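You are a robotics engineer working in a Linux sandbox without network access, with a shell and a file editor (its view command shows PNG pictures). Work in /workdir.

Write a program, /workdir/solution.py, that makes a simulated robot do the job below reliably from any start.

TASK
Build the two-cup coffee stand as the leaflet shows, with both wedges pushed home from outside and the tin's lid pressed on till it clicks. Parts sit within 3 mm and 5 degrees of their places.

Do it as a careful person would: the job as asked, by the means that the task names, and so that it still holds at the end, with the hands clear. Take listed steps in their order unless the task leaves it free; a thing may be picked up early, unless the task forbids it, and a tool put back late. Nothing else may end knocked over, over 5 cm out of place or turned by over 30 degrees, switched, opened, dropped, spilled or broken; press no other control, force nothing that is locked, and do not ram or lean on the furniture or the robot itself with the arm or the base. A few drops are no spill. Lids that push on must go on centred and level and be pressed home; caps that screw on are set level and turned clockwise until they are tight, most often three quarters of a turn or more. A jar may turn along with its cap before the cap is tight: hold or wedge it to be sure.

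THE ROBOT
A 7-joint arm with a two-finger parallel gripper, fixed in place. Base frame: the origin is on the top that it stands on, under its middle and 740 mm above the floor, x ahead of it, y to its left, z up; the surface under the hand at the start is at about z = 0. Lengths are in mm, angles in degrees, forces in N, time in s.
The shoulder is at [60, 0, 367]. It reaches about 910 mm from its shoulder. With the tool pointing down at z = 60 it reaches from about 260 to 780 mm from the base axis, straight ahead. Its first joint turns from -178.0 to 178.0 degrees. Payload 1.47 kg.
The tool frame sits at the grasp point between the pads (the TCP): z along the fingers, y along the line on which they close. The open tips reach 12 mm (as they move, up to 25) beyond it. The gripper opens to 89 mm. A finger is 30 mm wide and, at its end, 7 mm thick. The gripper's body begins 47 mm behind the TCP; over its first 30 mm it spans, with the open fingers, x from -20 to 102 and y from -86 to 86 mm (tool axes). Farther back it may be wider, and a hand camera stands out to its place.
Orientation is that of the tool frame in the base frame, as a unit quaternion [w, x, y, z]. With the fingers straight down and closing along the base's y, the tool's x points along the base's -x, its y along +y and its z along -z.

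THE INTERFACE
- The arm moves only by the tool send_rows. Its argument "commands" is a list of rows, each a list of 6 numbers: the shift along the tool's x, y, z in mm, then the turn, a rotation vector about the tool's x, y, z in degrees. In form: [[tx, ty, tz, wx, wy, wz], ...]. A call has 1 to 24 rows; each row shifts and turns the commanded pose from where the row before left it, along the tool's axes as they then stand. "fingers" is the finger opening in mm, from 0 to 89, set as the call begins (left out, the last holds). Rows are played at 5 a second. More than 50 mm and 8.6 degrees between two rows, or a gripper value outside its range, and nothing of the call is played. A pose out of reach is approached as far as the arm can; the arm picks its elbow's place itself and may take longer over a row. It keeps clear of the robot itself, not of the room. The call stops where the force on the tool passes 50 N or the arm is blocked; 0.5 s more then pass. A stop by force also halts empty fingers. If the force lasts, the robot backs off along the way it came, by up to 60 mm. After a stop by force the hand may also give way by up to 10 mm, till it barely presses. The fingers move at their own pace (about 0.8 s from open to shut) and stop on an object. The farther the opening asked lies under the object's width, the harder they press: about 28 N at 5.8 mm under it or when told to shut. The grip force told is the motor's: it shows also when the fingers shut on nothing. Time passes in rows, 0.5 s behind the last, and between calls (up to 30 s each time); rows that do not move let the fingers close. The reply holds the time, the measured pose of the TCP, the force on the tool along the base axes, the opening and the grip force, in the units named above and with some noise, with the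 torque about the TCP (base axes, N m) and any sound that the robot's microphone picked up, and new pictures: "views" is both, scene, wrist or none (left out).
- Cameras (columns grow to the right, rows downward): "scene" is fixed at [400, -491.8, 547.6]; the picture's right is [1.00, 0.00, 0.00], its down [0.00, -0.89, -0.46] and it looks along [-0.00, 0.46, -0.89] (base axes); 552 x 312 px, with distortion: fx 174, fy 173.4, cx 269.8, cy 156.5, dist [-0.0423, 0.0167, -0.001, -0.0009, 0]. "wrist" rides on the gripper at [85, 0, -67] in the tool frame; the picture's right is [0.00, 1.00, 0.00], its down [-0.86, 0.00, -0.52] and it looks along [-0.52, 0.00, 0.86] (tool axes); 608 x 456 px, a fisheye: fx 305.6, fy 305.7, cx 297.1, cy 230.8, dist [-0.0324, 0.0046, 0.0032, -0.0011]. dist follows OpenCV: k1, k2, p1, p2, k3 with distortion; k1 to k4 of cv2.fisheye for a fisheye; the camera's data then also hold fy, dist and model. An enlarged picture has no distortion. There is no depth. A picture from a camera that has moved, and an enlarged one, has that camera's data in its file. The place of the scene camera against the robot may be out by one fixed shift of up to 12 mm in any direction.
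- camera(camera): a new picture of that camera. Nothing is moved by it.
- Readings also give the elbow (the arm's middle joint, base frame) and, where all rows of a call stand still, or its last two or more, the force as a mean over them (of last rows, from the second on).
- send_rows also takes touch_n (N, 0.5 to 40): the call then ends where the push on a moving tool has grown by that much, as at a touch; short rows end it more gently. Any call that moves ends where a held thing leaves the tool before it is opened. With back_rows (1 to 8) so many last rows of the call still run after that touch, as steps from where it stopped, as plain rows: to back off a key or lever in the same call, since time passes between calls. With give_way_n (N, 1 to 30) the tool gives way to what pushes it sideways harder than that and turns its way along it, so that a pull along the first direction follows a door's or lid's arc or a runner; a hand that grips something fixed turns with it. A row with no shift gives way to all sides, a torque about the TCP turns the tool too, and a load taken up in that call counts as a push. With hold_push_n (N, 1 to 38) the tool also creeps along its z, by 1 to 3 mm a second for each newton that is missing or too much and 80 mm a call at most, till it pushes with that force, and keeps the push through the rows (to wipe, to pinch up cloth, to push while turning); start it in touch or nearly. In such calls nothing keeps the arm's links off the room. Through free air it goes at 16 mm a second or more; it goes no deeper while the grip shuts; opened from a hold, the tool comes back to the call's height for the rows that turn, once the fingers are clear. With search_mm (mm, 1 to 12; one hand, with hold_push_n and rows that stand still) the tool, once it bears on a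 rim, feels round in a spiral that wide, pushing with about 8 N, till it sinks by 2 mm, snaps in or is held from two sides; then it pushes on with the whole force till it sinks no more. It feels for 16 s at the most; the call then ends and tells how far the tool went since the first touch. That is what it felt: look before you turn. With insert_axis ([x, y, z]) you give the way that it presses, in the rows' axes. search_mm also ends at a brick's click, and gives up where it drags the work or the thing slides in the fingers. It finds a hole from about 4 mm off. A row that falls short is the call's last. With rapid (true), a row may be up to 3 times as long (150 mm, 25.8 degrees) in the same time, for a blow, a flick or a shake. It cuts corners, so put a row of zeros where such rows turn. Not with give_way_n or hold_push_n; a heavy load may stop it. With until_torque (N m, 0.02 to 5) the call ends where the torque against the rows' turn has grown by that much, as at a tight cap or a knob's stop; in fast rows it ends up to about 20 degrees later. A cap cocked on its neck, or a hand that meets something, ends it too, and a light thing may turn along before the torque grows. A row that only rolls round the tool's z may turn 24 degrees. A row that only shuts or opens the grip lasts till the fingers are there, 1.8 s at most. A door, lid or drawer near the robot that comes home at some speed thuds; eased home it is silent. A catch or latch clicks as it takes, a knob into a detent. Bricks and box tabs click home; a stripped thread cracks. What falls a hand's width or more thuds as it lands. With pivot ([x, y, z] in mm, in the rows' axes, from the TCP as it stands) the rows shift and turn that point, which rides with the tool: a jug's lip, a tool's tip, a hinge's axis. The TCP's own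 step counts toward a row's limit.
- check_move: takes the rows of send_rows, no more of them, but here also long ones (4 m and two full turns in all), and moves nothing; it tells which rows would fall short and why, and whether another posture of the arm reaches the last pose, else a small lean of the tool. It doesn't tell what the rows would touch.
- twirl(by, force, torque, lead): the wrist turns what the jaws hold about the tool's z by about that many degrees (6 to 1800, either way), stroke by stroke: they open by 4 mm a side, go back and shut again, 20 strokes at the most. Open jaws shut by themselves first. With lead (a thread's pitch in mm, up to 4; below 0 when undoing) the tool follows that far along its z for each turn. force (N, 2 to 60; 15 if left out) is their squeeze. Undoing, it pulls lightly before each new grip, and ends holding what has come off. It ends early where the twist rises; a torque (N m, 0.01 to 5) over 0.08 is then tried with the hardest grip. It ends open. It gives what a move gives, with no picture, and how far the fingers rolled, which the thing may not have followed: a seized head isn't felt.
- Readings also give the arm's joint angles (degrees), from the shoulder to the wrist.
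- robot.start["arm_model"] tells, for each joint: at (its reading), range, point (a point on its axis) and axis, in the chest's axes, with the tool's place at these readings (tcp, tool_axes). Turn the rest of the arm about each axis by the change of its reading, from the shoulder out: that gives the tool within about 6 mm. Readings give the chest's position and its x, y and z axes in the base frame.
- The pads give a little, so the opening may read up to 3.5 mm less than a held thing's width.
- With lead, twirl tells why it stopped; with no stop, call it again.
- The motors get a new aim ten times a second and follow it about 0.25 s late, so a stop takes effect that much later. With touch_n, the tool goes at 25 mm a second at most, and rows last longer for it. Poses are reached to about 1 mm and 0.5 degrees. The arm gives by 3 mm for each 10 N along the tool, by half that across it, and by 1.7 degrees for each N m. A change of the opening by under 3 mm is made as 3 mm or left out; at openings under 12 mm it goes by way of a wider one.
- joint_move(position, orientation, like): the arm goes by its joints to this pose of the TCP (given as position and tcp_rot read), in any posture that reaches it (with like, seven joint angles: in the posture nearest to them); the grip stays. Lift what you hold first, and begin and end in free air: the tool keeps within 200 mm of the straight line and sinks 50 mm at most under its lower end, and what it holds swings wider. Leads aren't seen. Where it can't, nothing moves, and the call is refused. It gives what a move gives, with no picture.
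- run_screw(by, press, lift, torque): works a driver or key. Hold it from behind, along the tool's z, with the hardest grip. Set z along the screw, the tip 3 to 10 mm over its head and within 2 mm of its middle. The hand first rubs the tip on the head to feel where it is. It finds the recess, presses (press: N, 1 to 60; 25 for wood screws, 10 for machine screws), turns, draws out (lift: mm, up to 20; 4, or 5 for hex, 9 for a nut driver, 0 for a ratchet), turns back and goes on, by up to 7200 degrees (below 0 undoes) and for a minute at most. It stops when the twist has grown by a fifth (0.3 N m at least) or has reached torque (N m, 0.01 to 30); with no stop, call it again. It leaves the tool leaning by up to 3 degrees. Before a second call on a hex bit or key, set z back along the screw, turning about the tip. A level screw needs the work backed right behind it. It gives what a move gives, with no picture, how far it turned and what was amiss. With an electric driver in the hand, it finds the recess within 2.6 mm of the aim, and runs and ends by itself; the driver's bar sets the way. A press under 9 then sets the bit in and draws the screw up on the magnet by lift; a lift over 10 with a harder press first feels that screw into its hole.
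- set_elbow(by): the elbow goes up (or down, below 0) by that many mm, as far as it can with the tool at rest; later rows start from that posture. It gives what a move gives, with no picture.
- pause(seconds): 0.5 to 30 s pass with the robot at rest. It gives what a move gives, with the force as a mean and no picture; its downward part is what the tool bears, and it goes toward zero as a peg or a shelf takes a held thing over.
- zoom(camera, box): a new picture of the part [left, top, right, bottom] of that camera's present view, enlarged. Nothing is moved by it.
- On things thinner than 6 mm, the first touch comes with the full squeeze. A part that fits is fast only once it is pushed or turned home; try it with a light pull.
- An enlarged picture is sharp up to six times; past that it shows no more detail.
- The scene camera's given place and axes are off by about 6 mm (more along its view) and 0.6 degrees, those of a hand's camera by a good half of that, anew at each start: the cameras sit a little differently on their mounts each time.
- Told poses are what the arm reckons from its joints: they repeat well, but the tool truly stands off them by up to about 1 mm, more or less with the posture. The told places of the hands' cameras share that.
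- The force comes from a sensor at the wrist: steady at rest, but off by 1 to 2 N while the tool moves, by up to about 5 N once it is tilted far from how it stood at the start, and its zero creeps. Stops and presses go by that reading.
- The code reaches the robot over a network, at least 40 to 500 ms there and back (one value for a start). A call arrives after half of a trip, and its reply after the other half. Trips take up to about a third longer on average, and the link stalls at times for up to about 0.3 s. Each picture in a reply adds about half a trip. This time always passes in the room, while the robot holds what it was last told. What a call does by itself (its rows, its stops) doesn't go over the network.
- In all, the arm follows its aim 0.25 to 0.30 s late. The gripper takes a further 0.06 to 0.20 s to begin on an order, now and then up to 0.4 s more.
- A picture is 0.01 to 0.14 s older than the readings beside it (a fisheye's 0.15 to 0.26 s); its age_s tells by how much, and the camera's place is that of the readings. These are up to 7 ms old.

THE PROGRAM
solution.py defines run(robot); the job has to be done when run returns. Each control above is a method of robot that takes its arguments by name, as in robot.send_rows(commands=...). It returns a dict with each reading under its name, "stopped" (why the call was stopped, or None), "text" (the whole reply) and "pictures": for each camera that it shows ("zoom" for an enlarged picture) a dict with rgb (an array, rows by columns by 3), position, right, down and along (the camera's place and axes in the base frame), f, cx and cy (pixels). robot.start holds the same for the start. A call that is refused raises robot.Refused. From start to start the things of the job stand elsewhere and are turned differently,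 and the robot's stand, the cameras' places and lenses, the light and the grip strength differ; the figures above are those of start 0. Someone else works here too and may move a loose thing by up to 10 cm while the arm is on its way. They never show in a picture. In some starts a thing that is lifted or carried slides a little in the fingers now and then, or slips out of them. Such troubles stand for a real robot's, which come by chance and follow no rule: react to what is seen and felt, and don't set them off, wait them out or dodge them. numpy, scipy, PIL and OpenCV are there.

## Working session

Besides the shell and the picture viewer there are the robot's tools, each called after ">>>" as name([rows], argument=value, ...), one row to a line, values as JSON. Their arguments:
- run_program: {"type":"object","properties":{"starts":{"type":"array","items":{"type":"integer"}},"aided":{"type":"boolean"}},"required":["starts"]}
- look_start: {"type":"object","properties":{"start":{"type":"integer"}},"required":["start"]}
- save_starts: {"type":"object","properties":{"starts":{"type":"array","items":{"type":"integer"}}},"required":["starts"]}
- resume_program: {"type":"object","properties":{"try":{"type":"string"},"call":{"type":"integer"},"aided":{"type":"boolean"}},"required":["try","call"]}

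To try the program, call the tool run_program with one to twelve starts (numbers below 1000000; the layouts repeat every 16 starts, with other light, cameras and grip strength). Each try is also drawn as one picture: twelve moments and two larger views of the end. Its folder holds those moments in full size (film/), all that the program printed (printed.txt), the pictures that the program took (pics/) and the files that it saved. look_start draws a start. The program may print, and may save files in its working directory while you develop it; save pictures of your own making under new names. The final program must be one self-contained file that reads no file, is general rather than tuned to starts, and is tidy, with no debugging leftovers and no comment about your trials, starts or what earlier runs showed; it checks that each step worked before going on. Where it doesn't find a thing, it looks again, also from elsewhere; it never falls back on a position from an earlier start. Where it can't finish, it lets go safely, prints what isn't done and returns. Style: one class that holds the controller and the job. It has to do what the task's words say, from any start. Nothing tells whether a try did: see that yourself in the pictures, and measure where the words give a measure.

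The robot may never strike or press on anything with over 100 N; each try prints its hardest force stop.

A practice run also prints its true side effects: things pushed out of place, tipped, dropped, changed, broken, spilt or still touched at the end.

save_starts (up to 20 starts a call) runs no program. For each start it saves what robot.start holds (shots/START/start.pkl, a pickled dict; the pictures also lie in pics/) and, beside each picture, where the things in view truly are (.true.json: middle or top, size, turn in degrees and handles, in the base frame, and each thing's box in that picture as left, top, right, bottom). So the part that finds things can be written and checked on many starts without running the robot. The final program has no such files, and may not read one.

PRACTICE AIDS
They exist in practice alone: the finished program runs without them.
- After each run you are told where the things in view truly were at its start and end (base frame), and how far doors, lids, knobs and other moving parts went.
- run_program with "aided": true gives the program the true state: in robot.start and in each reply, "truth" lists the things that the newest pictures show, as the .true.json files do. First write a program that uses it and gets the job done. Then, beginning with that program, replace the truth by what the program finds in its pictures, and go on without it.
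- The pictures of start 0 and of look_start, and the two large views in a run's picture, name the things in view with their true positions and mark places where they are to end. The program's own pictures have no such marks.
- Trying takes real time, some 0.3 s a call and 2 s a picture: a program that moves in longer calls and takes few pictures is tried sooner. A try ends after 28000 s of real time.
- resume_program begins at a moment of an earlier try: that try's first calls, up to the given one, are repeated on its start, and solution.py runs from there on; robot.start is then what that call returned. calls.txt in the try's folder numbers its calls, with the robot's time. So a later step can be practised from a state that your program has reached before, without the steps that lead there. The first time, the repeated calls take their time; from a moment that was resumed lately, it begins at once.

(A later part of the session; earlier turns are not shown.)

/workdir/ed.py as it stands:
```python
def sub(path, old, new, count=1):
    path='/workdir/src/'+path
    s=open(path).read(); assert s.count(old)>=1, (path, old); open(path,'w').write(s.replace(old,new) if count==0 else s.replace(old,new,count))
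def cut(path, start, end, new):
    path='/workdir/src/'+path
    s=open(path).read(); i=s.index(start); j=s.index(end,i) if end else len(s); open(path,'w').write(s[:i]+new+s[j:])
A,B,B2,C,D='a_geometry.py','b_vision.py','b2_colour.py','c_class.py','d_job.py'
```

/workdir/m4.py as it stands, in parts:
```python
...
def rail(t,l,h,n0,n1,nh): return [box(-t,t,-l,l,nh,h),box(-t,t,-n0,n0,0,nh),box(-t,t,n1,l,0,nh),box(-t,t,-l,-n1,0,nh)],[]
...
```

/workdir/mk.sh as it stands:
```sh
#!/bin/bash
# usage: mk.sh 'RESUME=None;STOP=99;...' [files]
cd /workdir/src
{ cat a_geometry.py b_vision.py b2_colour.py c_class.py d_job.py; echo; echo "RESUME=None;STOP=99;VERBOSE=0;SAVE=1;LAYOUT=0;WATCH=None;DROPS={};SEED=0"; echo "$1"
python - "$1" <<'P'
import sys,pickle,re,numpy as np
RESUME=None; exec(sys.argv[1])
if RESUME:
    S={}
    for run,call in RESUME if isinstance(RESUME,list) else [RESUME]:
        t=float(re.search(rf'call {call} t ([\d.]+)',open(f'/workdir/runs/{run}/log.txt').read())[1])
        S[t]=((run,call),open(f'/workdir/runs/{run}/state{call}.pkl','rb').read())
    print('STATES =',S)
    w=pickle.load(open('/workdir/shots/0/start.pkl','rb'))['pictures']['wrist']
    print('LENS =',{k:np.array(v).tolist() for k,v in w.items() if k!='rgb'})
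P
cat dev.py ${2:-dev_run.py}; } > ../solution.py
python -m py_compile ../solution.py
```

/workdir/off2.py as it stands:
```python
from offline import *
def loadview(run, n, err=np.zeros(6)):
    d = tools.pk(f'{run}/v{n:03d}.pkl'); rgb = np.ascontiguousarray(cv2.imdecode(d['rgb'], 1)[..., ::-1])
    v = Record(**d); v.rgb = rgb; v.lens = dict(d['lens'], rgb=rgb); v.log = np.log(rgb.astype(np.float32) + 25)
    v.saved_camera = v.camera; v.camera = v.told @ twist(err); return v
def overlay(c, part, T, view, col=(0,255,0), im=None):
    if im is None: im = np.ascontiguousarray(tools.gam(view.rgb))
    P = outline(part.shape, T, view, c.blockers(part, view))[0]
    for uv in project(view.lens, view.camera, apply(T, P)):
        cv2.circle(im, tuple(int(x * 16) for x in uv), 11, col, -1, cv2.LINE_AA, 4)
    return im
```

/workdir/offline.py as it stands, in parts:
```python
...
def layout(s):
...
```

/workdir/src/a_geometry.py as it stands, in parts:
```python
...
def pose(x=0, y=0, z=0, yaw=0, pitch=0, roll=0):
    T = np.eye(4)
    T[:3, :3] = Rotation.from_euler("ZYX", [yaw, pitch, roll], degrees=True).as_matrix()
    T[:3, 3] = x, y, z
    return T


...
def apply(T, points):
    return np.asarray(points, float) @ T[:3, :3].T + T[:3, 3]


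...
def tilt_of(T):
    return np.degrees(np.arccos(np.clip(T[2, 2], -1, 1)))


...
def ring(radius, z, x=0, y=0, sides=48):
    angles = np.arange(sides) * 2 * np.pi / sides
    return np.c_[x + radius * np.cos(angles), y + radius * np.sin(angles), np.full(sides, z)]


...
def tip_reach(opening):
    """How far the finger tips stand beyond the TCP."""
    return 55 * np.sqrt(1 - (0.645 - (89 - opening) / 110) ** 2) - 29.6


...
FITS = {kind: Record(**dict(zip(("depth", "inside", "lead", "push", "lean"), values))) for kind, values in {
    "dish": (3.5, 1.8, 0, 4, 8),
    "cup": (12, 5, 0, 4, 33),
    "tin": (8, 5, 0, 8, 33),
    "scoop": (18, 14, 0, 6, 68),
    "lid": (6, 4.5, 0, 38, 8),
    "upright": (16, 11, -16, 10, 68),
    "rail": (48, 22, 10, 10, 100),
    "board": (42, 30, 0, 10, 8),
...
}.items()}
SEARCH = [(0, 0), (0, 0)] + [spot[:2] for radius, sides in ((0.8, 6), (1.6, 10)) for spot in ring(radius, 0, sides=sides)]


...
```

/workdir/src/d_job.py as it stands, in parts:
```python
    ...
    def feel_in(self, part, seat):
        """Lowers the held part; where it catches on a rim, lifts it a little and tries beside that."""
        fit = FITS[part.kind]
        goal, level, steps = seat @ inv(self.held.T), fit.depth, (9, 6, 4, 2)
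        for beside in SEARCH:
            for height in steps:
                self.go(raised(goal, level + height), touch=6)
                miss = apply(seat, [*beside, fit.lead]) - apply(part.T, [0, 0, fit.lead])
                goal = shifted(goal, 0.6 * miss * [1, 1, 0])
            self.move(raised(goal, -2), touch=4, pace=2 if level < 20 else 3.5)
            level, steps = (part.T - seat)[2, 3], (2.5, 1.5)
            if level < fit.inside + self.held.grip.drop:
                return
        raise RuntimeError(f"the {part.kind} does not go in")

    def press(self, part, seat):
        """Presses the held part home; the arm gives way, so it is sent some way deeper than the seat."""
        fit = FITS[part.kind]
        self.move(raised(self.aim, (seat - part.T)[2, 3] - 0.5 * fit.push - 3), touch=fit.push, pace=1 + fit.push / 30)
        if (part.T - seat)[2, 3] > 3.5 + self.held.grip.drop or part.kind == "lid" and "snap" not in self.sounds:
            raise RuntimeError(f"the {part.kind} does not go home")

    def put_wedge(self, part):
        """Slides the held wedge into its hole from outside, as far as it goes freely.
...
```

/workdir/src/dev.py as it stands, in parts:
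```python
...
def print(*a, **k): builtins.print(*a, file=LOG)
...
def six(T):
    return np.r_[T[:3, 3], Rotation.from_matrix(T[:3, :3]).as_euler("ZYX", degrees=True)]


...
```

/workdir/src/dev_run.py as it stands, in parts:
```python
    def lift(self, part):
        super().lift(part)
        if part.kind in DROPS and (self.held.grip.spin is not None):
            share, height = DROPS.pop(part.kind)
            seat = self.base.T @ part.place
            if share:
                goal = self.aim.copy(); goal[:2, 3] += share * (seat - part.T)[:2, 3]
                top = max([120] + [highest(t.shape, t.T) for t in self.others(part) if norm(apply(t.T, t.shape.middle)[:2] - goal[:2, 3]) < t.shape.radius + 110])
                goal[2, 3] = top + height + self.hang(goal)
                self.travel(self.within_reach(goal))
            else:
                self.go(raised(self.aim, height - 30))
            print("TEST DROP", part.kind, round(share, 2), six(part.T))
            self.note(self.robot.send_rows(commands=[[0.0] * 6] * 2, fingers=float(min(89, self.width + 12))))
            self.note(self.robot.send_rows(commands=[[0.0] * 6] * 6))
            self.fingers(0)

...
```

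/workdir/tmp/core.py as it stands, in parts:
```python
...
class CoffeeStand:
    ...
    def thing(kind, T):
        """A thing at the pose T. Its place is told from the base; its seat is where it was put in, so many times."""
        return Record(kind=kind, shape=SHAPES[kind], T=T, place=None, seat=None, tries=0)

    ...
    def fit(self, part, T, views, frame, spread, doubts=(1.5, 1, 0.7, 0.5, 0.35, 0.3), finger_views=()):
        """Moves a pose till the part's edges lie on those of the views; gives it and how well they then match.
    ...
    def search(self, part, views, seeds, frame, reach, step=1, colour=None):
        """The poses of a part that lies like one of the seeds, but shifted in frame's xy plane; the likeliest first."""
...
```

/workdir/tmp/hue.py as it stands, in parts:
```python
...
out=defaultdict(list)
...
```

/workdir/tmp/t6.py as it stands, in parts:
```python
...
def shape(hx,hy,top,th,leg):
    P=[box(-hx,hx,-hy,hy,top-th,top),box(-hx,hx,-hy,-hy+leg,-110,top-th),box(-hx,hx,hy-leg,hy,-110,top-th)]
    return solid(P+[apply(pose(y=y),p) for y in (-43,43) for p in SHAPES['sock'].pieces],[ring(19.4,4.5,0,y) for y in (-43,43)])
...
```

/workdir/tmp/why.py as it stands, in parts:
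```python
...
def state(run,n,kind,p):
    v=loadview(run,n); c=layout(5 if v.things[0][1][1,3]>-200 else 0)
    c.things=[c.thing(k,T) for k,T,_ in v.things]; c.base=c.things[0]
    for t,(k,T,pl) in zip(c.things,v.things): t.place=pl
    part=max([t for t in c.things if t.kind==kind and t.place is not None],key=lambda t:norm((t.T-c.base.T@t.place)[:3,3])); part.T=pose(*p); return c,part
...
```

View /workdir/tmp/a.png

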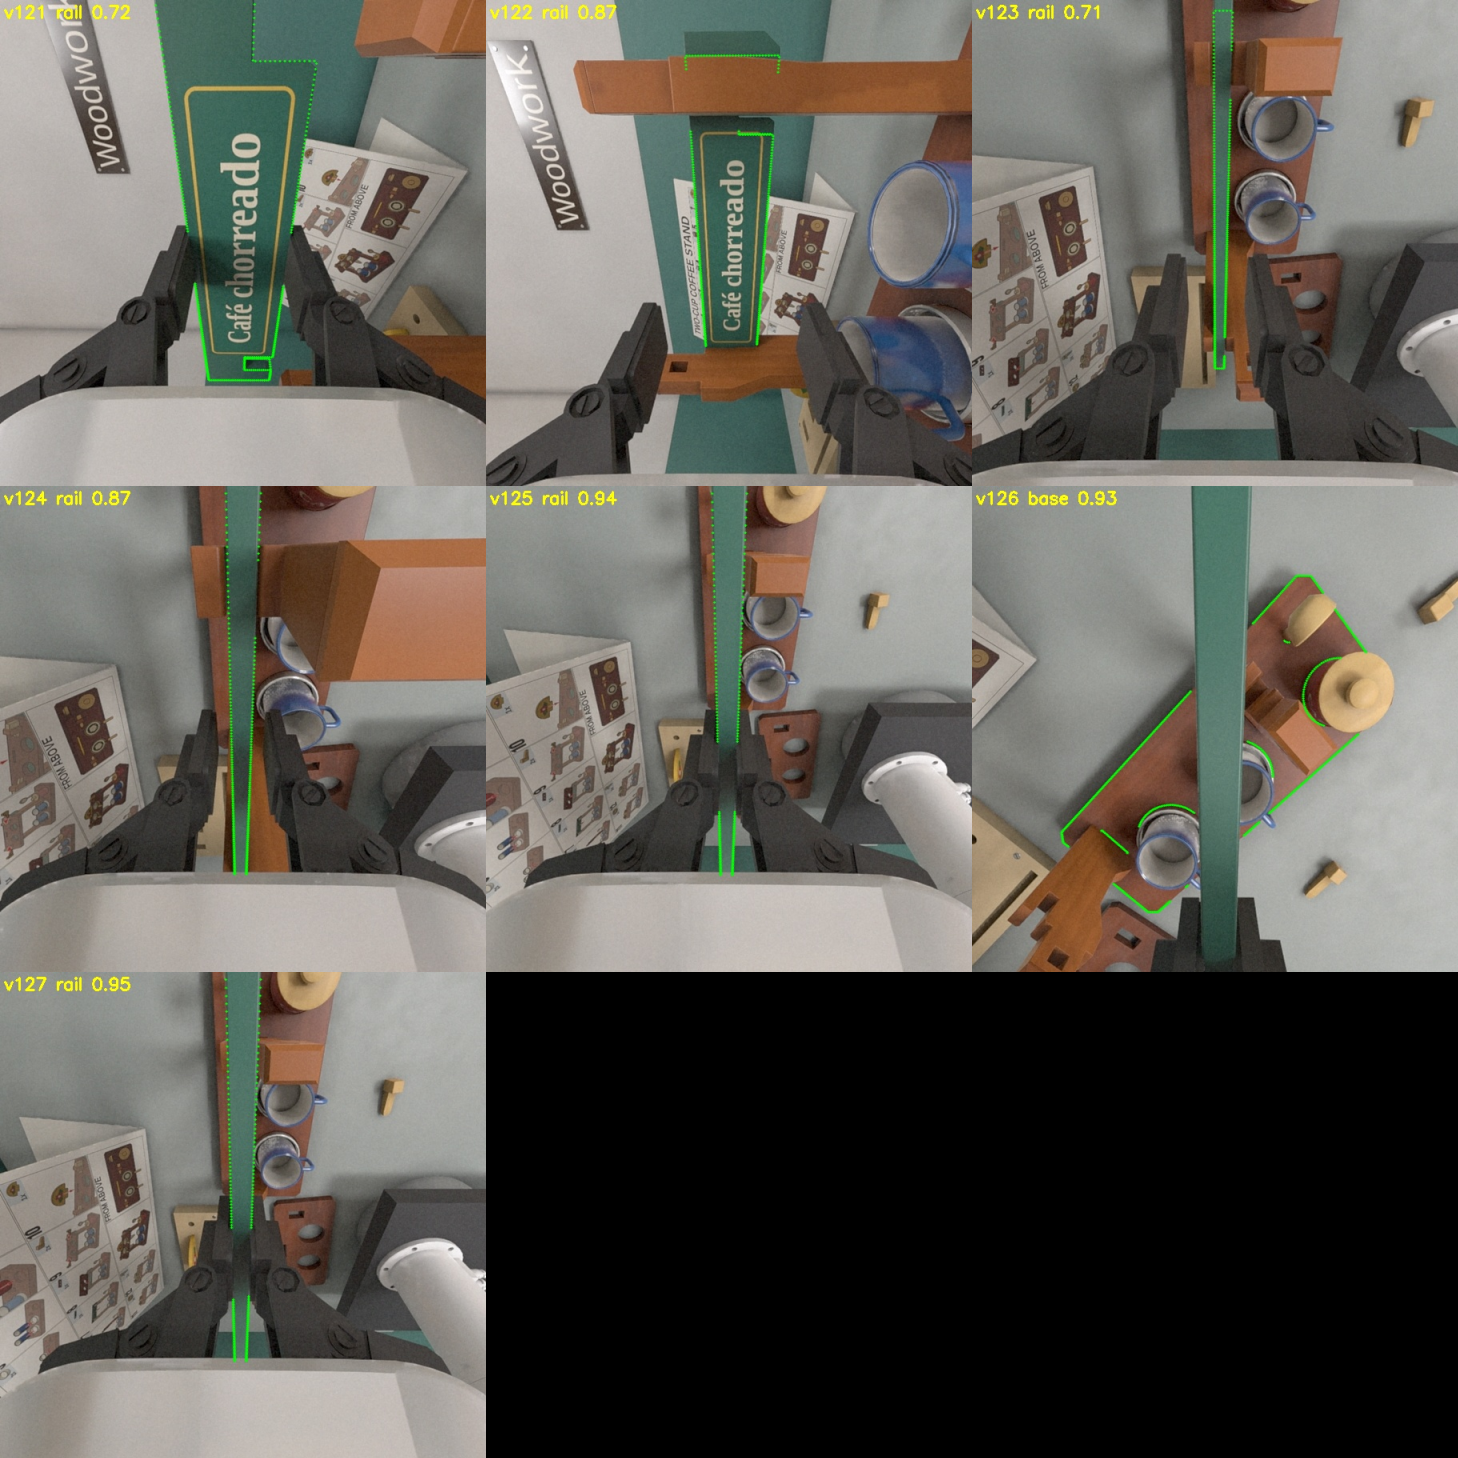

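```bash
cd /workdir; grep -h "held rail" runs/0*/log.txt | cut -c1-150 | tail -25; grep -h -A4 "held rail" runs/0*/log.txt | grep -c "before press"; grep -h "rail does not" runs/0*/log.txt | cut -c1-60 | sort | uniq -c | tail; cat > tmp/r1.py <<'E'
import sys; sys.path.insert(0,'/workdir'); sys.path.insert(0,'/workdir/tmp')
from why import *
c,part=state('runs/048_start22',122,'rail',[353,-214.5,141.3,-0.2,0,0]); v=loadview('runs/048_start22',122); v.camera=v.saved_camera
f=pose(*apply(part.T,part.shape.middle)); T,s=c.fit(part,part.T,[v],f,(2,2,1,2,2,2)); print(six(T),s)
E
python tmp/r1.py
```

```text
 v93 held rail 0.98 0.98 at [ 354.2 -213.9  234.4    0.3    0.     0.1] d [ 0.   0.  -0.2  0.   0.  -0. ] TRUE[-0.2 -1.  -0.4] y0 t0/0
 v97 held rail 0.97 0.97 at [ 353.5 -214.5  234.3    0.1   -0.2   -0.1] d [-0.1  0.1 -0.2  0.   0.1  0. ] TRUE[-0.4  0.4 -2.3] y0 t0/0
 v98 held rail 0.93 0.93 at [ 352.7 -214.8  234.1   -0.1   -0.     0.2] d [ 0.  0.  0.  0. -0. -0.] TRUE[ 0.3 -1.1 -0.1] y0 t0/0
 v88 held rail 0.86 0.86 at [ 353.9 -215.8  234.7    0.    -0.1   -0. ] d [ 0.1  0.  -0.1  0.  -0.  -0. ] TRUE[ 0.1 -1.2 -0.7] y0 t0/0
 v96 held rail 0.80 0.88 at [ 353.5 -115.   233.8   -0.3   -0.    -0.1] d [ 0.3  1.  -0.1  0.  -0.1 -0.1] TRUE[-0.5 -1.1  0.2] y0 t0/0
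 v96 held rail 0.97 0.97 at [ 353.7 -215.4  234.6   -0.1   -0.    -0. ] d [-0.1 -0.  -0.1  0.   0.1 -0. ] TRUE[-0.7 -0.6 -0.6] y0 t0/0
 v101 held rail 0.87 0.87 at [ 353.1 -216.3  234.3   -0.3   -0.1   -0.1] d [-0.1  0.2 -0.1  0.  -0.   0. ] TRUE[ 0.   0.3 -4.3] y0 t1/0
 v83 held rail 0.99 0.99 at [ 352.9 -214.5  234.2   -0.1   -0.    -0.1] d [ 0.1 -0.  -0.1  0.   0.1  0. ] TRUE[-0.9 -0.6 -0.2] y0 t0/0
 v83 held rail 0.94 0.94 at [ 354.2 -215.9  234.7   -0.1   -0.    -0.1] d [ 0.1 -0.1 -0.1  0.  -0.  -0. ] TRUE[-0.2 -0.1 -0.7] y0 t0/0
 v91 held rail 0.98 0.98 at [ 353.7 -216.   234.5   -0.4   -0.    -0. ] d [-0.1  0.  -0.   0.   0.2  0. ] TRUE[-0.7 -1.  -0.5] y0 t0/0
 v102 held rail 0.88 0.88 at [ 353.9 -214.7  234.3   -0.1   -0.1    0.1] d [-0.1  0.  -0.1  0.   0.1 -0. ] TRUE[ 0.2 -1.3 -0.3] y0 t0/0
 v86 held rail 0.91 0.91 at [ 352.  -214.9  233.8   -0.4   -0.1    0.3] d [-0.   0.1 -0.1  0.   0.1  0. ] TRUE[1.  0.  0.2] y0 t0/0
 v144 held rail 0.93 0.93 at [ 352.7 -216.   234.8    0.2   -0.    -0.1] d [-0.   0.  -0.1  0.  -0.   0. ] TRUE[ 0.3 -0.   0.2] y0 t0/0
 v109 held rail 0.95 0.95 at [ 352.4 -216.   233.9   -0.1    0.1   -0.1] d [ 0.1  0.1 -0.1  0.   0.1 -0. ] TRUE[ 0.6 -0.1  0.1] y0 t0/0
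 v131 held rail 0.95 0.95 at [ 354.1 -214.2  234.5    0.1    0.1   -0. ] d [ 0.   0.  -0.2  0.   0.1 -0. ] TRUE[-1.1 -0.8 -0.5] y0 t0/0
 v125 held rail 0.94 0.94 at [ 353.  -215.3  234.2   -0.1    0.2    0. ] d [-0.   0.  -0.1  0.  -0.1 -0. ] TRUE[-0.  -0.7 -0.2] y0 t0/0
 v109 held rail 0.96 0.96 at [ 353.3 -214.6  234.7    0.1    0.1    0.1] d [-0.   0.  -0.2  0.  -0.   0. ] TRUE[-0.3 -1.4 -0.7] y0 t0/0
 v113 held rail 0.88 0.88 at [ 353.4 -214.6  233.9    0.     0.1    0.1] d [-0.   0.  -0.1  0.   0.  -0. ] TRUE[-0.4 -1.4  0.1] y0 t0/0
 v108 held rail 0.98 0.98 at [ 352.8 -214.6  234.    -0.2   -0.1    0.1] d [ 0.  -0.1 -0.   0.   0.1  0. ] TRUE[-0.7 -1.4  0. ] y0 t0/0
 v117 held rail 0.57 0.61 at [ 352.6 -208.4  234.    -1.1    0.1   -0.1] d [-6.9 -1.2 -0.2 -0.   0.  -0.8] TRUE[-1.6 -5.6  0. ] y-180 t1/0
 v119 held rail 0.73 0.73 at [ 353.9 -214.3  234.5   -0.2    0.     0.1] d [-0.2  0.   0.  -0.   0.2  0.1] TRUE[-1.9 -5.7  0.5] y-180 t1/0
 v121 held rail 0.57 0.72 at [ 353.2 -215.1  233.9    0.5   -0.1   -0.4] d [ 0.9 -0.2 -0.1 -0.  -0.4  0.8] TRUE[-1.2  0.9  0.1] y179 t1/0
 v125 held rail 0.94 0.94 at [ 353.3 -214.   234.3    0.1    0.2   -0. ] d [-0.  -0.1 -0.1  0.  -0.1 -0. ] TRUE[-0.4 -5.   0.7] y180 t0/0
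 v127 held rail 0.95 0.95 at [ 353.2 -215.1  233.9   -0.1    0.    -0. ] d [ 0.  -0.1  0.  -0.  -0.  -0. ] TRUE[-0.2 -4.9  0.1] y-180 t0/0
 v129 held rail 0.92 0.92 at [ 353.2 -216.1  234.8   -0.1    0.2   -0. ] d [ 0.  -0.1  0.  -0.   0.  -0. ] TRUE[-0.3 -4.9  0.2] y-180 t0/0
28
      1 GAVE UP rail the rail does not go home
      1 TROUBLE 618 950.3 the rail does not go home | t: 950.3 posit
      1 TROUBLE 634 975.6 the rail does not go home | t: 975.6 posit
      1 TROUBLE 679 1041.4 the rail does not go home | t: 1041.4 pos
      1 TROUBLE 695 1063.4 the rail does not go home | t: 1063.4 pos
      4 Trying again, since the rail does not go home.
[ 351.52 -214.86  140.37    0.02   -0.03    0.13] 0.6154570569275781
```

```bash
cd /workdir; python - <<'E'
import re,glob,numpy as np
np.set_printoptions(precision=1,suppress=True,linewidth=200)
n=0;out=[]
for f in sorted(glob.glob('runs/0[2-4]*/log.txt')):
    for l in open(f):
        m=re.search(r'held (\w+) ([\d.]+) ([\d.]+) at .* d \[(.*?)\](?: TRUE\[(.*?)\])?',l)
        if not m: continue
        n+=1; d=np.array(m[4].split(),float); t=np.array((m[5] or '0 0 0').split(),float)
        if np.linalg.norm(d[:2])>1.5 or abs(d[5])>1.5: out.append(f'{f[5:16]} {m[1]} {m[2]} {m[3]} {d[[0,1,5]]} {t}')
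print(n,len(out)); print('\n'.join(out[-70:]))
E
```

```text
506 108
032_start25 collar 0.74 0.94 [ 0.9 -1.7  0.1] [-1.6  0.2 -1.7]
032_start25 collar 0.57 0.93 [ 1.1 -1.4  0.4] [ 0.7  1.1 -1. ]
032_start25 collar 0.63 0.92 [ 1.  -2.1  0.2] [-0.6  1.1 -0.8]
032_start25 sock 0.70 0.74 [ 0.9 -1.8  0.1] [ -0.7   0.6 -47. ]
032_start25 sock 0.78 0.85 [ 0.9 -2.1  0.3] [ -0.7   0.3 -46.9]
035_start16 scoop 0.72 0.87 [ 1.9 -2.1  1.3] [-0.3  2.1 -2.4]
035_start16 scoop 0.75 0.90 [-0.5 -0.2  2.8] [-0.2  1.3 -1.7]
035_start16 upright 0.71 0.72 [-1.8  1.6 -0.6] [1.4 0.6 0.5]
035_start16 crest 0.76 0.94 [ 1.2 -1.7 -0. ] [-0.3  1.1 -1.5]
035_start18 scoop 0.69 0.90 [ 1.8 -2.   1.5] [-0.9  1.1 -1.6]
035_start18 scoop 0.77 0.89 [ 1.5 -1.2  1.1] [-1.4  0.6 -2.3]
035_start18 scoop 0.73 0.90 [ 0.9 -2.1  2.7] [-1.5  2.2 -2.9]
035_start18 scoop 0.60 0.75 [-4.9  1.4  2.8] [-0.8 -1.4  0.7]
035_start18 scoop 0.52 0.89 [ 1.6 -1.6  2.3] [-1.8 -0.5 -0.7]
035_start18 scoop 0.65 0.90 [ 0.5 -1.6  2. ] [-1.6 -0.1 -1.6]
035_start18 scoop 0.74 0.91 [-0.9 -0.2  2.2] [-1.5 -0.4 -1.2]
035_start20 wedge 0.63 0.90 [-2.8  2.   1.2] [ 0.  -1.6  1.7]
035_start20 scoop 0.65 0.78 [ 1.7 -1.9  1.5] [ 0.3  2.  -2.4]
035_start20 scoop 0.76 0.91 [ 1.3 -0.9  2.5] [-0.2  2.  -2.8]
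035_start20 upright 0.29 0.66 [-1.8  6.3  2.3] [1.  0.4 1.3]
035_start20 upright 0.52 0.68 [-1.8  1.5  0.1] [1.4 0.2 1.2]
035_start20 wedge 0.74 0.87 [-1.9  1.8  1.1] [ 0.1 -1.5  1. ]
035_start20 crest 0.49 0.96 [ 0.1  8.  -0.1] [-0.2 -0.1  1.6]
035_start20 sock 0.36 0.76 [-0.2 -0.   3. ] [ -3.3   0.3 -45.8]
035_start21 wedge 0.13 0.92 [ 1.   3.4 -2.9] [-1.4 -0.1 -0.1]
035_start21 cup 0.71 0.78 [-1.1  0.7  1.6] [-1.   0.2  0.5]
035_start26 cup 0.62 0.70 [-0.6  0.7  1.7] [-0.5 -0.7 -0. ]
035_start26 cup 0.81 0.81 [-0.1 -0.3  1.8] [0.1 0.1 1. ]
035_start26 cup 0.79 0.82 [-0.9  0.6  1.8] [-0.7  0.2  0.3]
035_start26 scoop 0.34 0.87 [ 3.  -5.   2.6] [-0.2  0.6 -1.6]
035_start26 scoop 0.80 0.88 [ 1.4 -1.   1.3] [ 0.1  1.5 -1.3]
035_start26 scoop 0.44 0.89 [ 0.4 -3.9  1.3] [ 0.4  0.3 -1.3]
035_start28 wedge 0.80 0.88 [-0.9  1.3  0.7] [ 1.3 -2.2  1.8]
035_start28 scoop 0.79 0.85 [ 1.3 -1.3  1.2] [ 0.2  0.9 -1.7]
035_start28 wedge 0.80 0.80 [-0.7  0.9  2.9] [ 0.4 -0.2  1.6]
039_start32 cup 0.60 0.73 [0.6 0.5 2.6] [ 0.5 -1.3  0.5]
039_start32 cup 0.76 0.77 [-0.1 -0.4  1.6] [-0.1 -0.6  0.4]
039_start32 upright 0.24 0.73 [-1.6  5.1  3.1] [ 1.6 -0.1  0.9]
039_start32 upright 0.26 0.75 [1.2 9.6 3. ] [1.2 0.6 0.6]
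039_start33 cup 0.69 0.77 [-1.1  0.4  1.6] [0.2 0.  0.1]
039_start33 upright 0.34 0.82 [-2.5  8.5  1.3] [2.5 0.6 1.9]
039_start33 wedge 0.46 0.78 [ 0.3  1.2 12. ] [1.2 1.4 0.8]
039_start33 wedge 0.76 0.82 [-0.9  1.7  1.5] [0.6 0.5 1.1]
039_start34 scoop 0.81 0.94 [ 1.  -1.3  1.1] [-1.5  1.8 -2.2]
039_start34 wedge 0.82 0.83 [-1.1  1.   1.6] [-0.5 -1.   1.4]
039_start34 wedge 0.82 0.85 [-0.5  0.6  2.9] [-1.2  0.4  1.8]
039_start35 wedge 0.80 0.89 [-1.4  1.3  3. ] [0.  0.9 2.8]
039_start35 tin 0.52 0.85 [-0.3  0.2  1.6] [-0.2 -0.8 -0.3]
039_start35 wedge 0.46 0.76 [-0.9  2.7  5.9] [-0.3 -0.4  1.5]
039_start35 collar 0.44 0.86 [-1.2  7.6 -3.3] [-0.5 -0.1 -1.3]
039_start35 sock 0.57 0.75 [ 1.3 -1.1 -0.1] [ 0.7  0.2 -0.5]
039_start35 sock 0.46 0.76 [0.2 0.3 2.7] [ 0.1 -0.2 -0.7]
039_start35 sock 0.55 0.81 [-0.4  0.4  1.8] [-1.5  0.6  0.1]
039_start36 cup 0.70 0.74 [-1.1  0.3  1.6] [ 0.3 -0.1  0.2]
039_start36 scoop 0.84 0.93 [ 1.4 -0.9  1. ] [-0.5  1.7 -2.2]
039_start36 wedge 0.82 0.87 [ 0.6 -0.4 -3. ] [ 0.8  1.6 -0.9]
039_start38 cup 0.60 0.70 [0.1 0.  1.8] [-0.1  0.8  0.5]
039_start38 cup 0.68 0.74 [-0.2 -0.2  1.9] [-0.5  0.2  1. ]
039_start38 scoop 0.27 0.74 [ 1.  -3.9  1.2] [-1.3  1.4 -1.2]
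039_start38 upright 0.39 0.60 [-1.2  3.4  2.3] [ 2.4 -0.2  0.6]
039_start38 upright 0.38 0.76 [-1.4  7.9  0. ] [ 2.  -0.3  1.8]
039_start38 upright 0.31 0.62 [-0.9  4.1  1.8] [ 2.9 -0.4  1. ]
045_start16 wedge 0.80 0.85 [-0.6  0.1  3. ] [0.  0.4 1.2]
045_start22 scoop 0.44 0.89 [ 1.7 -3.9  1.4] [-1.   1.6 -0.9]
045_start25 scoop 0.83 0.90 [ 2.  -2.6  0.5] [-1.6  3.3 -2.9]
045_start28 wedge 0.81 0.90 [-1.2  1.9  0.9] [ 1.  -2.8  1.9]
045_start37 wedge 0.81 0.91 [-1.1  0.8 -1.7] [0.1 0.1 1.1]
048_start22 upright 0.38 0.70 [-2.9 -0.6  0.1] [ 0.3 -0.5  0.3]
048_start22 upright 0.73 0.81 [-1.8  1.6 -0.4] [0.8 0.9 0.8]
048_start22 rail 0.57 0.61 [-6.9 -1.2 -0.8] [-1.6 -5.6  0. ]
```

```bash
cd /workdir; cat > tmp/r2.py <<'E'
import sys,re; sys.path.insert(0,'/workdir'); sys.path.insert(0,'/workdir/tmp')
from why import *
for f in sorted(glob.glob('runs/0[2-4]*/log.txt')):
    for l in open(f):
        m=re.search(r'v(\d+) held rail .* TRUE\[(.*?)\].* t(\d+)/',l)
        if not m: continue
        d=os.path.dirname(f); n=int(m[1])
        if not os.path.exists(f'{d}/v{n:03d}.pkl'): continue
        r=tools.pk(f'{d}/f{n:03d}rail.pkl'); t=np.array(m[2].split(),float); v=loadview(d,n); v.camera=v.saved_camera
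        c=layout(0); c.things=[c.thing(k,T) for k,T,_ in v.things]; part=[x for x in c.things if x.kind=='rail'][0]; c.held=True
        pads=v.tool@pose(z=tip_reach(8)-8,roll=90)
        T,s=c.fit(part,r['was'],[v],pads,(0.5,5,0.3,0.2,0.3,2))
        print(d[5:],n,'true dz',t[2],'tilt',m[3],'new dz',(T-r['T'])[2,3].round(1),'tilt',tilt_of(T).round(1),round(s,2))
E
python tmp/r2.py
```

```text
032_start16 83 true dz -0.6 tilt 0 new dz 0.5 tilt 0.2 0.96
032_start17 83 true dz -0.2 tilt 0 new dz -0.9 tilt 0.3 0.97
032_start18 93 true dz -0.4 tilt 0 new dz -0.6 tilt 0.3 0.96
032_start18 97 true dz -2.3 tilt 0 new dz -0.8 tilt 0.6 0.96
032_start19 98 true dz -0.1 tilt 0 new dz -0.8 tilt 0.6 0.96
032_start20 88 true dz -0.7 tilt 0 new dz 0.0 tilt 0.1 0.87
032_start21 96 true dz 0.2 tilt 0 new dz 0.2 tilt 0.1 0.79
032_start22 96 true dz -0.6 tilt 0 new dz -0.3 tilt 0.2 0.97
032_start22 101 true dz -4.3 tilt 1 new dz -2.7 tilt 0.8 0.93
032_start24 83 true dz -0.2 tilt 0 new dz 0.2 tilt 0.2 0.98
032_start25 83 true dz -0.7 tilt 0 new dz 1.5 tilt 0.7 0.85
035_start16 91 true dz -0.5 tilt 0 new dz 0.2 tilt 0.1 0.98
035_start20 102 true dz -0.3 tilt 0 new dz -0.6 tilt 0.3 0.87
035_start28 86 true dz 0.2 tilt 0 new dz -0.3 tilt 0.3 0.93
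039_start32 144 true dz 0.2 tilt 0 new dz -0.5 tilt 0.2 0.88
039_start33 109 true dz 0.1 tilt 0 new dz -1.5 tilt 0.3 0.76
039_start34 131 true dz -0.5 tilt 0 new dz -0.6 tilt 0.2 0.93
039_start35 125 true dz -0.2 tilt 0 new dz -1.0 tilt 0.5 0.94
039_start36 109 true dz -0.7 tilt 0 new dz -0.2 tilt 0.1 0.95
039_start38 113 true dz 0.1 tilt 0 new dz -0.5 tilt 0.1 0.89
046_start16 108 true dz 0.0 tilt 0 new dz 0.8 tilt 0.2 0.98
048_start22 117 true dz 0.0 tilt 1 new dz 0.0 tilt 0.1 0.7
048_start22 119 true dz 0.5 tilt 1 new dz 0.0 tilt 0.1 0.74
048_start22 121 true dz 0.1 tilt 1 new dz 0.1 tilt 0.2 0.54
048_start22 125 true dz 0.7 tilt 0 new dz 1.1 tilt 0.2 0.95
048_start22 127 true dz 0.1 tilt 0 new dz 1.3 tilt 0.4 0.95
048_start22 129 true dz 0.2 tilt 0 new dz 1.2 tilt 0.3 0.95
```

```bash
cd /workdir; python - <<'E'
from ed import *
sub(A,'"rail": (48, 22, 10, 10, 100),','"rail": (48, 15, 10, 10, 100),')
sub(A,'''SEARCH = [(0, 0), (0, 0)] + [spot[:2] for radius, sides in ((0.8, 6), (1.6, 10)) for spot in ring(radius, 0, sides=sides)]
''','''
# Where a part that catches is tried next, beside its seat. The rail's ends are out of sight while it is held.
SEARCH = [(0, 0), (0, 0), *ring(0.8, 0, sides=6)[:, :2], *ring(1.6, 0, sides=10)[:, :2]]
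RAIL_SEARCH = SEARCH + [(0, side * y) for y in (3, 5, 7, 9) for side in (-1, 1)]
''')
sub(D,'for beside in SEARCH:','for beside in RAIL_SEARCH if part.kind == "rail" else SEARCH:')
sub(D,'''        """Presses the held part home; the arm gives way, so it is sent some way deeper than the seat."""
        fit = FITS[part.kind]
''','''        """Presses the held part home; the arm gives way, so it is sent some way deeper than the seat.

        The rail may have slid down in the fingers unseen, and then seems to stop short.
        """
        fit = FITS[part.kind]
        slack = fit.inside if part.kind == "rail" else 3.5 + self.held.grip.drop
''')
sub(D,'if (part.T - seat)[2, 3] > 3.5 + self.held.grip.drop or','if (part.T - seat)[2, 3] > slack or')
E
grep -n "def feel_in" -A16 src/d_job.py
```

```text
313:    def feel_in(self, part, seat):
314-        """Lowers the held part; where it catches on a rim, lifts it a little and tries beside that."""
315-        fit = FITS[part.kind]
316-        goal, level, steps = seat @ inv(self.held.T), fit.depth, (9, 6, 4, 2)
317-        for beside in RAIL_SEARCH if part.kind == "rail" else SEARCH:
318-            for height in steps:
319-                self.go(raised(goal, level + height), touch=6)
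320-                miss = apply(seat, [*beside, fit.lead]) - apply(part.T, [0, 0, fit.lead])
321-                goal = shifted(goal, 0.6 * miss * [1, 1, 0])
322-            self.move(raised(goal, -2), touch=4, pace=2 if level < 20 else 3.5)
323-            level, steps = (part.T - seat)[2, 3], (2.5, 1.5)
324-            if level < fit.inside + self.held.grip.drop:
325-                return
326-        raise RuntimeError(f"the {part.kind} does not go in")
327-
328-    def press(self, part, seat):
329-        """Presses the held part home; the arm gives way, so it is sent some way deeper than the seat.
```

```bash
cd /workdir; python - <<'E'
from ed import *
sub(A,'for y in (3, 5, 7, 9) for side','for y in range(3, 14, 2) for side')
sub('dev_run.py','''        super().lift(part)
''','''        super().lift(part)
        if part.kind in PERTURB: self.held.T = self.held.T @ pose(*PERTURB.pop(part.kind))
''')
E
sed -i 's/DROPS={};SEED=0/DROPS={};SEED=0;PERTURB={}/' mk.sh; grep -n " 779.9\| 529.7\| 529.8" runs/046_start16/calls.txt runs/045_start16/calls.txt; head -3 runs/046_start16/calls.txt; ./mk.sh 'STOP=11;RESUME=("046_start16",505);PERTURB={"rail":(0,4.5,7)}'
```

```text
runs/046_start16/calls.txt:370:370 529.7 s send_rows
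runs/046_start16/calls.txt:504:504 779.9 s send_rows
runs/045_start16/calls.txt:370:370 529.8 s send_rows
1 1.0 s send_rows
2 4.5 s joint_move
3 5.5 s send_rows
```

>>> resume_program(try="046_start16", call=504, aided=true)

```text
start 16: the program ran to its end; ended at 912 s after 99 calls; force stops 0; side effects: none; picture: runs/049_start16/film.png
truly, at the start (base frame, mm): drip dish middle [319.0, -499.0, 8.0], turned -92.0 degrees; enamel cup middle [89.0, -437.0, 29.0], turned -98.0 degrees; stand upright middle [440.0, 195.0, 116.0], turned -90.0 degrees; locking wedge middle [166.0, -117.0, 12.0], turned -71.0 degrees; brass collar middle [174.0, -677.0, 11.0], turned -53.0 degrees; flannel coffee sock middle [433.0, -542.0, 72.0], turned -90.0 degrees; drip dish middle [320.0, -595.0, 8.0], turned -90.0 degrees; enamel cup middle [221.0, -531.0, 29.0], turned -107.0 degrees; stand upright middle [440.0, 130.0, 116.0], turned -90.0 degrees; locking wedge middle [204.0, -253.0, 12.0], turned 97.0 degrees; brass collar middle [359.0, -718.0, 11.0], turned -63.0 degrees; flannel coffee sock middle [433.0, -628.0, 72.0], turned -90.0 degrees; name rail middle [375.0, 95.0, 36.0], turned -90.0 degrees; stand top board middle [226.0, 75.0, 7.0], turned -103.0 degrees; painted crest middle [445.0, 55.0, 42.0], turned -90.0 degrees; wooden coffee scoop middle [448.0, -17.0, 62.0], turned -90.0 degrees
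truly, at the end (base frame, mm): drip dish middle [297.0, -170.0, 32.0], turned -33.0 degrees; enamel cup middle [285.0, -171.0, 57.0], turned -91.0 degrees; stand upright middle [337.0, -115.0, 120.0], turned -90.0 degrees; locking wedge middle [320.0, -481.0, 12.0], turned 49.0 degrees; brass collar middle [174.0, -677.0, 11.0], turned -53.0 degrees; flannel coffee sock middle [433.0, -542.0, 72.0], turned -90.0 degrees; drip dish middle [297.0, -261.0, 32.0], turned -90.0 degrees; enamel cup middle [285.0, -261.0, 57.0], turned -90.0 degrees; stand upright middle [337.0, -315.0, 120.0], turned -90.0 degrees; locking wedge middle [120.0, -561.0, 12.0], turned 67.0 degrees; brass collar middle [359.0, -718.0, 11.0], turned -63.0 degrees; flannel coffee sock middle [433.0, -628.0, 72.0], turned -90.0 degrees; name rail middle [353.0, -215.0, 164.0], turned -90.0 degrees; stand top board middle [226.0, 75.0, 7.0], turned -103.0 degrees; painted crest middle [445.0, 55.0, 42.0], turned -90.0 degrees; wooden coffee scoop middle [358.0, -376.0, 66.0], turned -90.0 degrees
```

```bash
cd /workdir; sed 's/stopped in row \([0-9]*\): the force on the tool changed by as much as was asked; th\?/TOUCH\1/; s/ q\[[^]]*\]//' runs/049_start16/log.txt | cut -c1-150
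```

```text
== 10 rail: call 506 t 781.0 cpu 1
 grip rail #0 lean 0 yaw -90 spin 0 room 11.7
 v101 rail ok 0.96 at [375.5  95.7  12.   -0.1  -0.    0. ] d [-0.4  0.6 -0.  -0.  -0.  -0.1] TRUE[-0.5 -0.7  0. ] y0 t0/0
 v102 rail ok 0.98 at [375.5  95.9  12.   -0.1  -0.   -0. ] d [ 0.   0.2 -0.  -0.   0.   0. ] TRUE[-0.5 -0.9  0. ] y0 t0/0
 v103 held rail 0.51 0.91 at [ 352.8 -216.1  227.9   -0.3   -0.     0. ] d [-1.   6.9 -0.   0.   0.2  0. ] TRUE[-0.8 -4.9  0.1] y0 t0/0
   #527 t813.3 send_ {'touch_n': 4} p[353.5, -189.4, 207.6] F[-0.3, 0.0, 0.0] w8.0/27.6 TOUCH11 
   #530 t816.8 send_ {'touch_n': 4} p[353.4, -189.4, 207.7] F[-0.1, 0.0, -0.8] w8.0/27.7 TOUCH4 
   #533 t820.4 send_ {'touch_n': 4} p[353.6, -189.1, 207.6] F[-0.3, 0.2, -0.5] w8.0/28.1 TOUCH4 
   #536 t823.9 send_ {'touch_n': 4} p[353.6, -189.3, 207.6] F[0.1, 0.2, -0.3] w8.0/28.3 TOUCH4 
   #539 t827.4 send_ {'touch_n': 4} p[353.2, -188.4, 207.4] F[0.4, 0.2, -0.1] w8.0/27.4 TOUCH4 
   #542 t831.0 send_ {'touch_n': 4} p[353.0, -189.4, 207.6] F[0.0, 0.2, 0.2] w8.0/28.6 TOUCH4 
   #545 t834.5 send_ {'touch_n': 4} p[352.7, -189.8, 207.5] F[0.5, 0.2, -0.3] w8.0/27.7 TOUCH4 
   #548 t838.0 send_ {'touch_n': 4} p[353.4, -189.9, 207.4] F[0.1, 0.2, -0.5] w8.0/28.4 TOUCH4 
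   #551 t841.4 send_ {'touch_n': 4} p[354.3, -189.9, 207.5] F[-0.6, 0.3, 0.1] w8.0/28.0 TOUCH3 
   #554 t844.9 send_ {'touch_n': 4} p[354.4, -189.1, 207.5] F[-0.9, 0.3, 0.6] w8.0/27.9 TOUCH4 
   #557 t848.4 send_ {'touch_n': 4} p[353.9, -188.2, 207.6] F[-0.3, -0.1, 0.1] w8.0/27.6 TOUCH4 
   #560 t852.0 send_ {'touch_n': 4} p[353.2, -188.4, 207.2] F[0.2, 0.2, -0.4] w8.0/27.6 TOUCH4 
   #563 t855.4 send_ {'touch_n': 4} p[352.6, -188.1, 207.3] F[0.6, 0.0, -0.4] w8.0/28.3 TOUCH3 
   #566 t858.9 send_ {'touch_n': 4} p[351.8, -188.8, 207.5] F[1.0, 0.0, 0.0] w8.0/28.6 TOUCH3 
   #569 t862.5 send_ {'touch_n': 4} p[352.7, -190.0, 207.3] F[0.8, 0.0, 0.0] w8.0/27.8 TOUCH4 
   #572 t866.0 send_ {'touch_n': 4} p[352.7, -191.2, 207.2] F[0.0, 0.0, 0.2] w8.0/28.0 TOUCH3 
   #575 t869.5 send_ {'touch_n': 4} p[353.0, -190.9, 207.3] F[-0.1, 0.2, -0.1] w8.0/28.0 TOUCH4 
   #578 t872.9 send_ {'touch_n': 4} p[354.0, -190.9, 207.2] F[-0.6, 0.6, -0.6] w8.0/27.7 TOUCH3 
   #581 t876.3 send_ {'touch_n': 4} p[353.7, -191.8, 207.2] F[-0.3, 0.0, -0.3] w8.0/27.9 TOUCH3 
   #584 t879.8 send_ {'touch_n': 4} p[353.5, -188.8, 207.3] F[-0.1, -0.2, -0.1] w8.0/27.5 TOUCH4 
   #587 t883.3 send_ {'touch_n': 4} p[353.5, -191.7, 207.2] F[0.0, 0.0, -0.2] w8.0/27.8 TOUCH3 
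   #590 t886.8 send_ {'touch_n': 4} p[353.4, -188.2, 207.3] F[-0.1, 0.3, -0.2] w8.0/27.8 TOUCH4 
   #593 t890.4 send_ {'touch_n': 4} p[353.4, -192.7, 206.9] F[-0.5, 0.0, 0.4] w8.0/28.0 TOUCH4 
  before press [ 0.12  4.87 -1.79 -0.26  0.   -0.03]
   #597 t897.4 send_ {'touch_n': 10} p[353.5, -185.3, 187.1] F[-0.1, -0.2, 0.9] w8.0/28.1 TOUCH5 
  after press [ 0.5   4.07 -1.79 -0.1   0.   -0.03]
 v104 rail ok 0.90 at [ 353.4 -214.3  141.4   -0.3    0.2    0.5] d [ 0.5  0.9  0.1  0.5  0.2 -0.2] TRUE[-0.5 -0.5 -1.4] y0 t0/1
  SEATED rail [ 0.5  0.9  0.1  0.5  0.2 -0.2] nominal [0.47 0.86 0.09] []
== end: call 604 t 911.7 cpu 4
```

```bash
cd /workdir; awk 'length>120{print FILENAME":"FNR": "$0}' src/a_geometry.py src/b_vision.py src/b2_colour.py src/c_class.py src/d_job.py | sed 's/^src\///; s/_[a-z]*\.py//'
```

```text
a:147:     centre = np.average([piece.mean(0) for piece in pieces], axis=0, weights=[ConvexHull(piece).volume for piece in pieces])
a:216:     keep = (x > 10) & (y > 52.6) & (z > 3) | (y > 47.1) & (z > 11.1) | (y < 45) & ((z > 10.6) | (shape.points[:, 0] < 0) & (z > -18))
a:225:     return solid([box(-67.5, 67.5, -165, 165, -25, 0, 8)], rims + [ring(28.2, 0, -24, -126), ring(5.8, 0, 40, -126, 24)])
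a:235:               box(-17, 29, -9, 9, 51.5, 107), prism([(-17, 107), (-29, 137), (-29, 161.5), (11.5, 161.5), (11.5, 107)], 9),
a:248:     handle = [apply(pose(-27 - 19 * np.sin(a), 0, 33 + 17 * np.cos(a), pitch=90 - np.degrees(a)), ring(2.9, 0, sides=12))
a:273:                     np.vstack([prism([(-1, 0), (-1, 12.8), (29.1, 0), (29.1, 9.6)], 5.1), prism([(36.2, 0), (36.2, 7.1)], 3)])],
a:289: TURNS = {**dict.fromkeys(ROUND, (0,)), **dict.fromkeys(("cup", "sock"), (0, 4, -4, 8, -8)), "wedge": (0, 8, -8, 16, -16),
a:300:                         ("crest", pose(70, -40, 12.5)), ("upright", pose(65, 35, 10.5)), ("upright", pose(65, 100, 10.5))],
a:368:             for rank, yaw in enumerate(yaws) for shallow, depth in enumerate(depths) for lean in leans for skew in skews]
a:385:              + [pinch for y in (0, 60, -60) for pinch in pinches((0, y, 24), 48, (4,), (0, 180), 20 + abs(y) / 6, about=pose(roll=90))]),
a:390:                  for pinch in pinches((x, 0, 17 + 15 * np.sin(np.radians(lean))), 87, (0,), (180, 0), 25 + x / 5, (lean,))]),
a:391:     "wedge": (pinches((-8, 0, 14), 14, (11.5,), (180, 0), skews=SKEWS) + pinches((-8, 0, 25), 16, (10.5, 6), (90, -90), 12, skews=SKEWS)
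a:397:     "sock": (pinches((-60, 0, 9), 12, (19, 9), (180, 0)) + pinches((-58, 0, 9), 12, (8,), AROUND, 20, about=pose(pitch=90))
a:424:         grips.append(Record(T=tool, aligned=pinch.aligned, width=pinch.width, opening=opening, lean=pinch.lean, number=number,
a:470:     return [grounded(shape, twist(np.r_[0, 0, 0, Rotation.align_vectors([[0, 0, -1]], [down])[0].as_rotvec(degrees=True)]))
b:47:         near = np.flatnonzero(norm(np.cross(unit(points - eye), blocker.middle - eye), axis=1) < blocker.radius + margin)
b2:37:     "collar": [("yellow", 1, discs((26.5,), 21)), ("yellow", -1, discs((7, 14), 21)), ("yellow", -0.5, discs((36,), 21))],
b2:43:                         ("yellow", 0.3, grid((70,), range(-70, -9, 10), 55)), ("yellow", 0.2, border(15, 95, -135, -5, 21))],
b2:100:     looks = [(colour_layer(views, masks, colour, points[0, 2]), weight, points) for colour, weight, points in LOOKS[kind]]
b2:114:         return -sum(weight * sample(layer, apply(T, points)[None, :, 1::-1] / CELL).mean() for layer, weight, points in looks)
b2:144:         masks = [open_pixels(view, [thing for thing in known if highest(thing.shape, thing.T) > level + 1]) for view in views]
b2:146:         layer = cv2.morphologyEx(cv2.morphologyEx(layer, cv2.MORPH_OPEN, np.ones((2, 2))), cv2.MORPH_CLOSE, np.ones((5, 5)))
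c:68:         """The pose, moved to or from the shoulder as far as the arm needs, and turned a little if that is not enough."""
c:174:             self.note(self.robot.joint_move(position=goal[:3, 3].tolist(), orientation=[w, x, y, z], like=joints.tolist()))
c:235:             return any(hidden(apply(inv(thing.T), [point + 20 * unit(eye - point)]), apply(inv(thing.T), eye), planes, 0)[0]
c:273:             slopes, (offsets, strengths, weights) = np.vstack(slopes), map(np.concatenate, (offsets, strengths, weights))
c:294:                    *edge_maps(view, norm(middle - view.camera[:3, 3]) / view.lens["f"] / step, colour)) for view in views]
c:371:         return self.measure(part, self.close_up(part, 22), reach=12, turns=turns, least=0.25 if part.kind in RACKS else 0.42)
c:374:         """Finds a standing thing by its colours, in the views or else in new ones, and makes sure of it by its edges."""
c:403:         self.table, self.field = (np.insert(ConvexHull(np.vstack(points)[:, :2]).equations, 2, 0, 1) for points in (every, small))
c:408:         T = self.fit(part, start, views, frame, (3, 3, 0.7 * tilt, tilt, tilt, 4), (2, 2, 1.5, 1.5, 1, 1, 0.7, 0.5, 0.35))[0]
c:410:             shown, whole = (len(outline(part.shape, T, view, blockers)[0]) for blockers in (self.blockers(part, view), []))
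c:420:             T = middle @ twist(step * np.r_[0, 0, 1.2, [80 / shape.radius] * 3] * chance.normal(size=6)) @ inv(middle) @ T
c:422:                 T = T @ pose(*shape.middle, chance.uniform(0, 360), 180 * (chance.random() < 0.3)) @ pose(*-shape.middle)
c:426:         seeds = [grounded(shape, twist(np.r_[0, 0, 0, turn])) for turn in Rotation.random(4000, chance).as_rotvec(degrees=True)]
c:464:         for points, side, enough in ((here, 0, 0.68), (here, 70, 0.6), (here, -70, 0.55), (SCAN, 0, 0.5), (SCAN, 60, 0.5),
d:86:         """A pose on the table, near the origin, where a part can be put with this grip and taken again with a better."""
d:109:                 if (all(self.room(part.shape, between(origin, T, share), others) > share * wanted for share in (1, .6, .3))
d:125:             if not (self.measure(part, self.close_up(part, reach + 6), reach, TURNS.get(part.kind, (0,))) or just_found):
d:194:             for start in self.search(part, [view], [expected], pads, 25) + self.search(part, [view], seeds, pads, 16)[:12]:
d:239:         """Slides the board over the table, by the fingers loose in its holes or else by their tips pressed on its top."""
d:470:             if any(self.grip_room(grip, part.T @ grip.T, self.with_stand(part)) > 8 for grip in self.final_grips(part, part.T)):
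```

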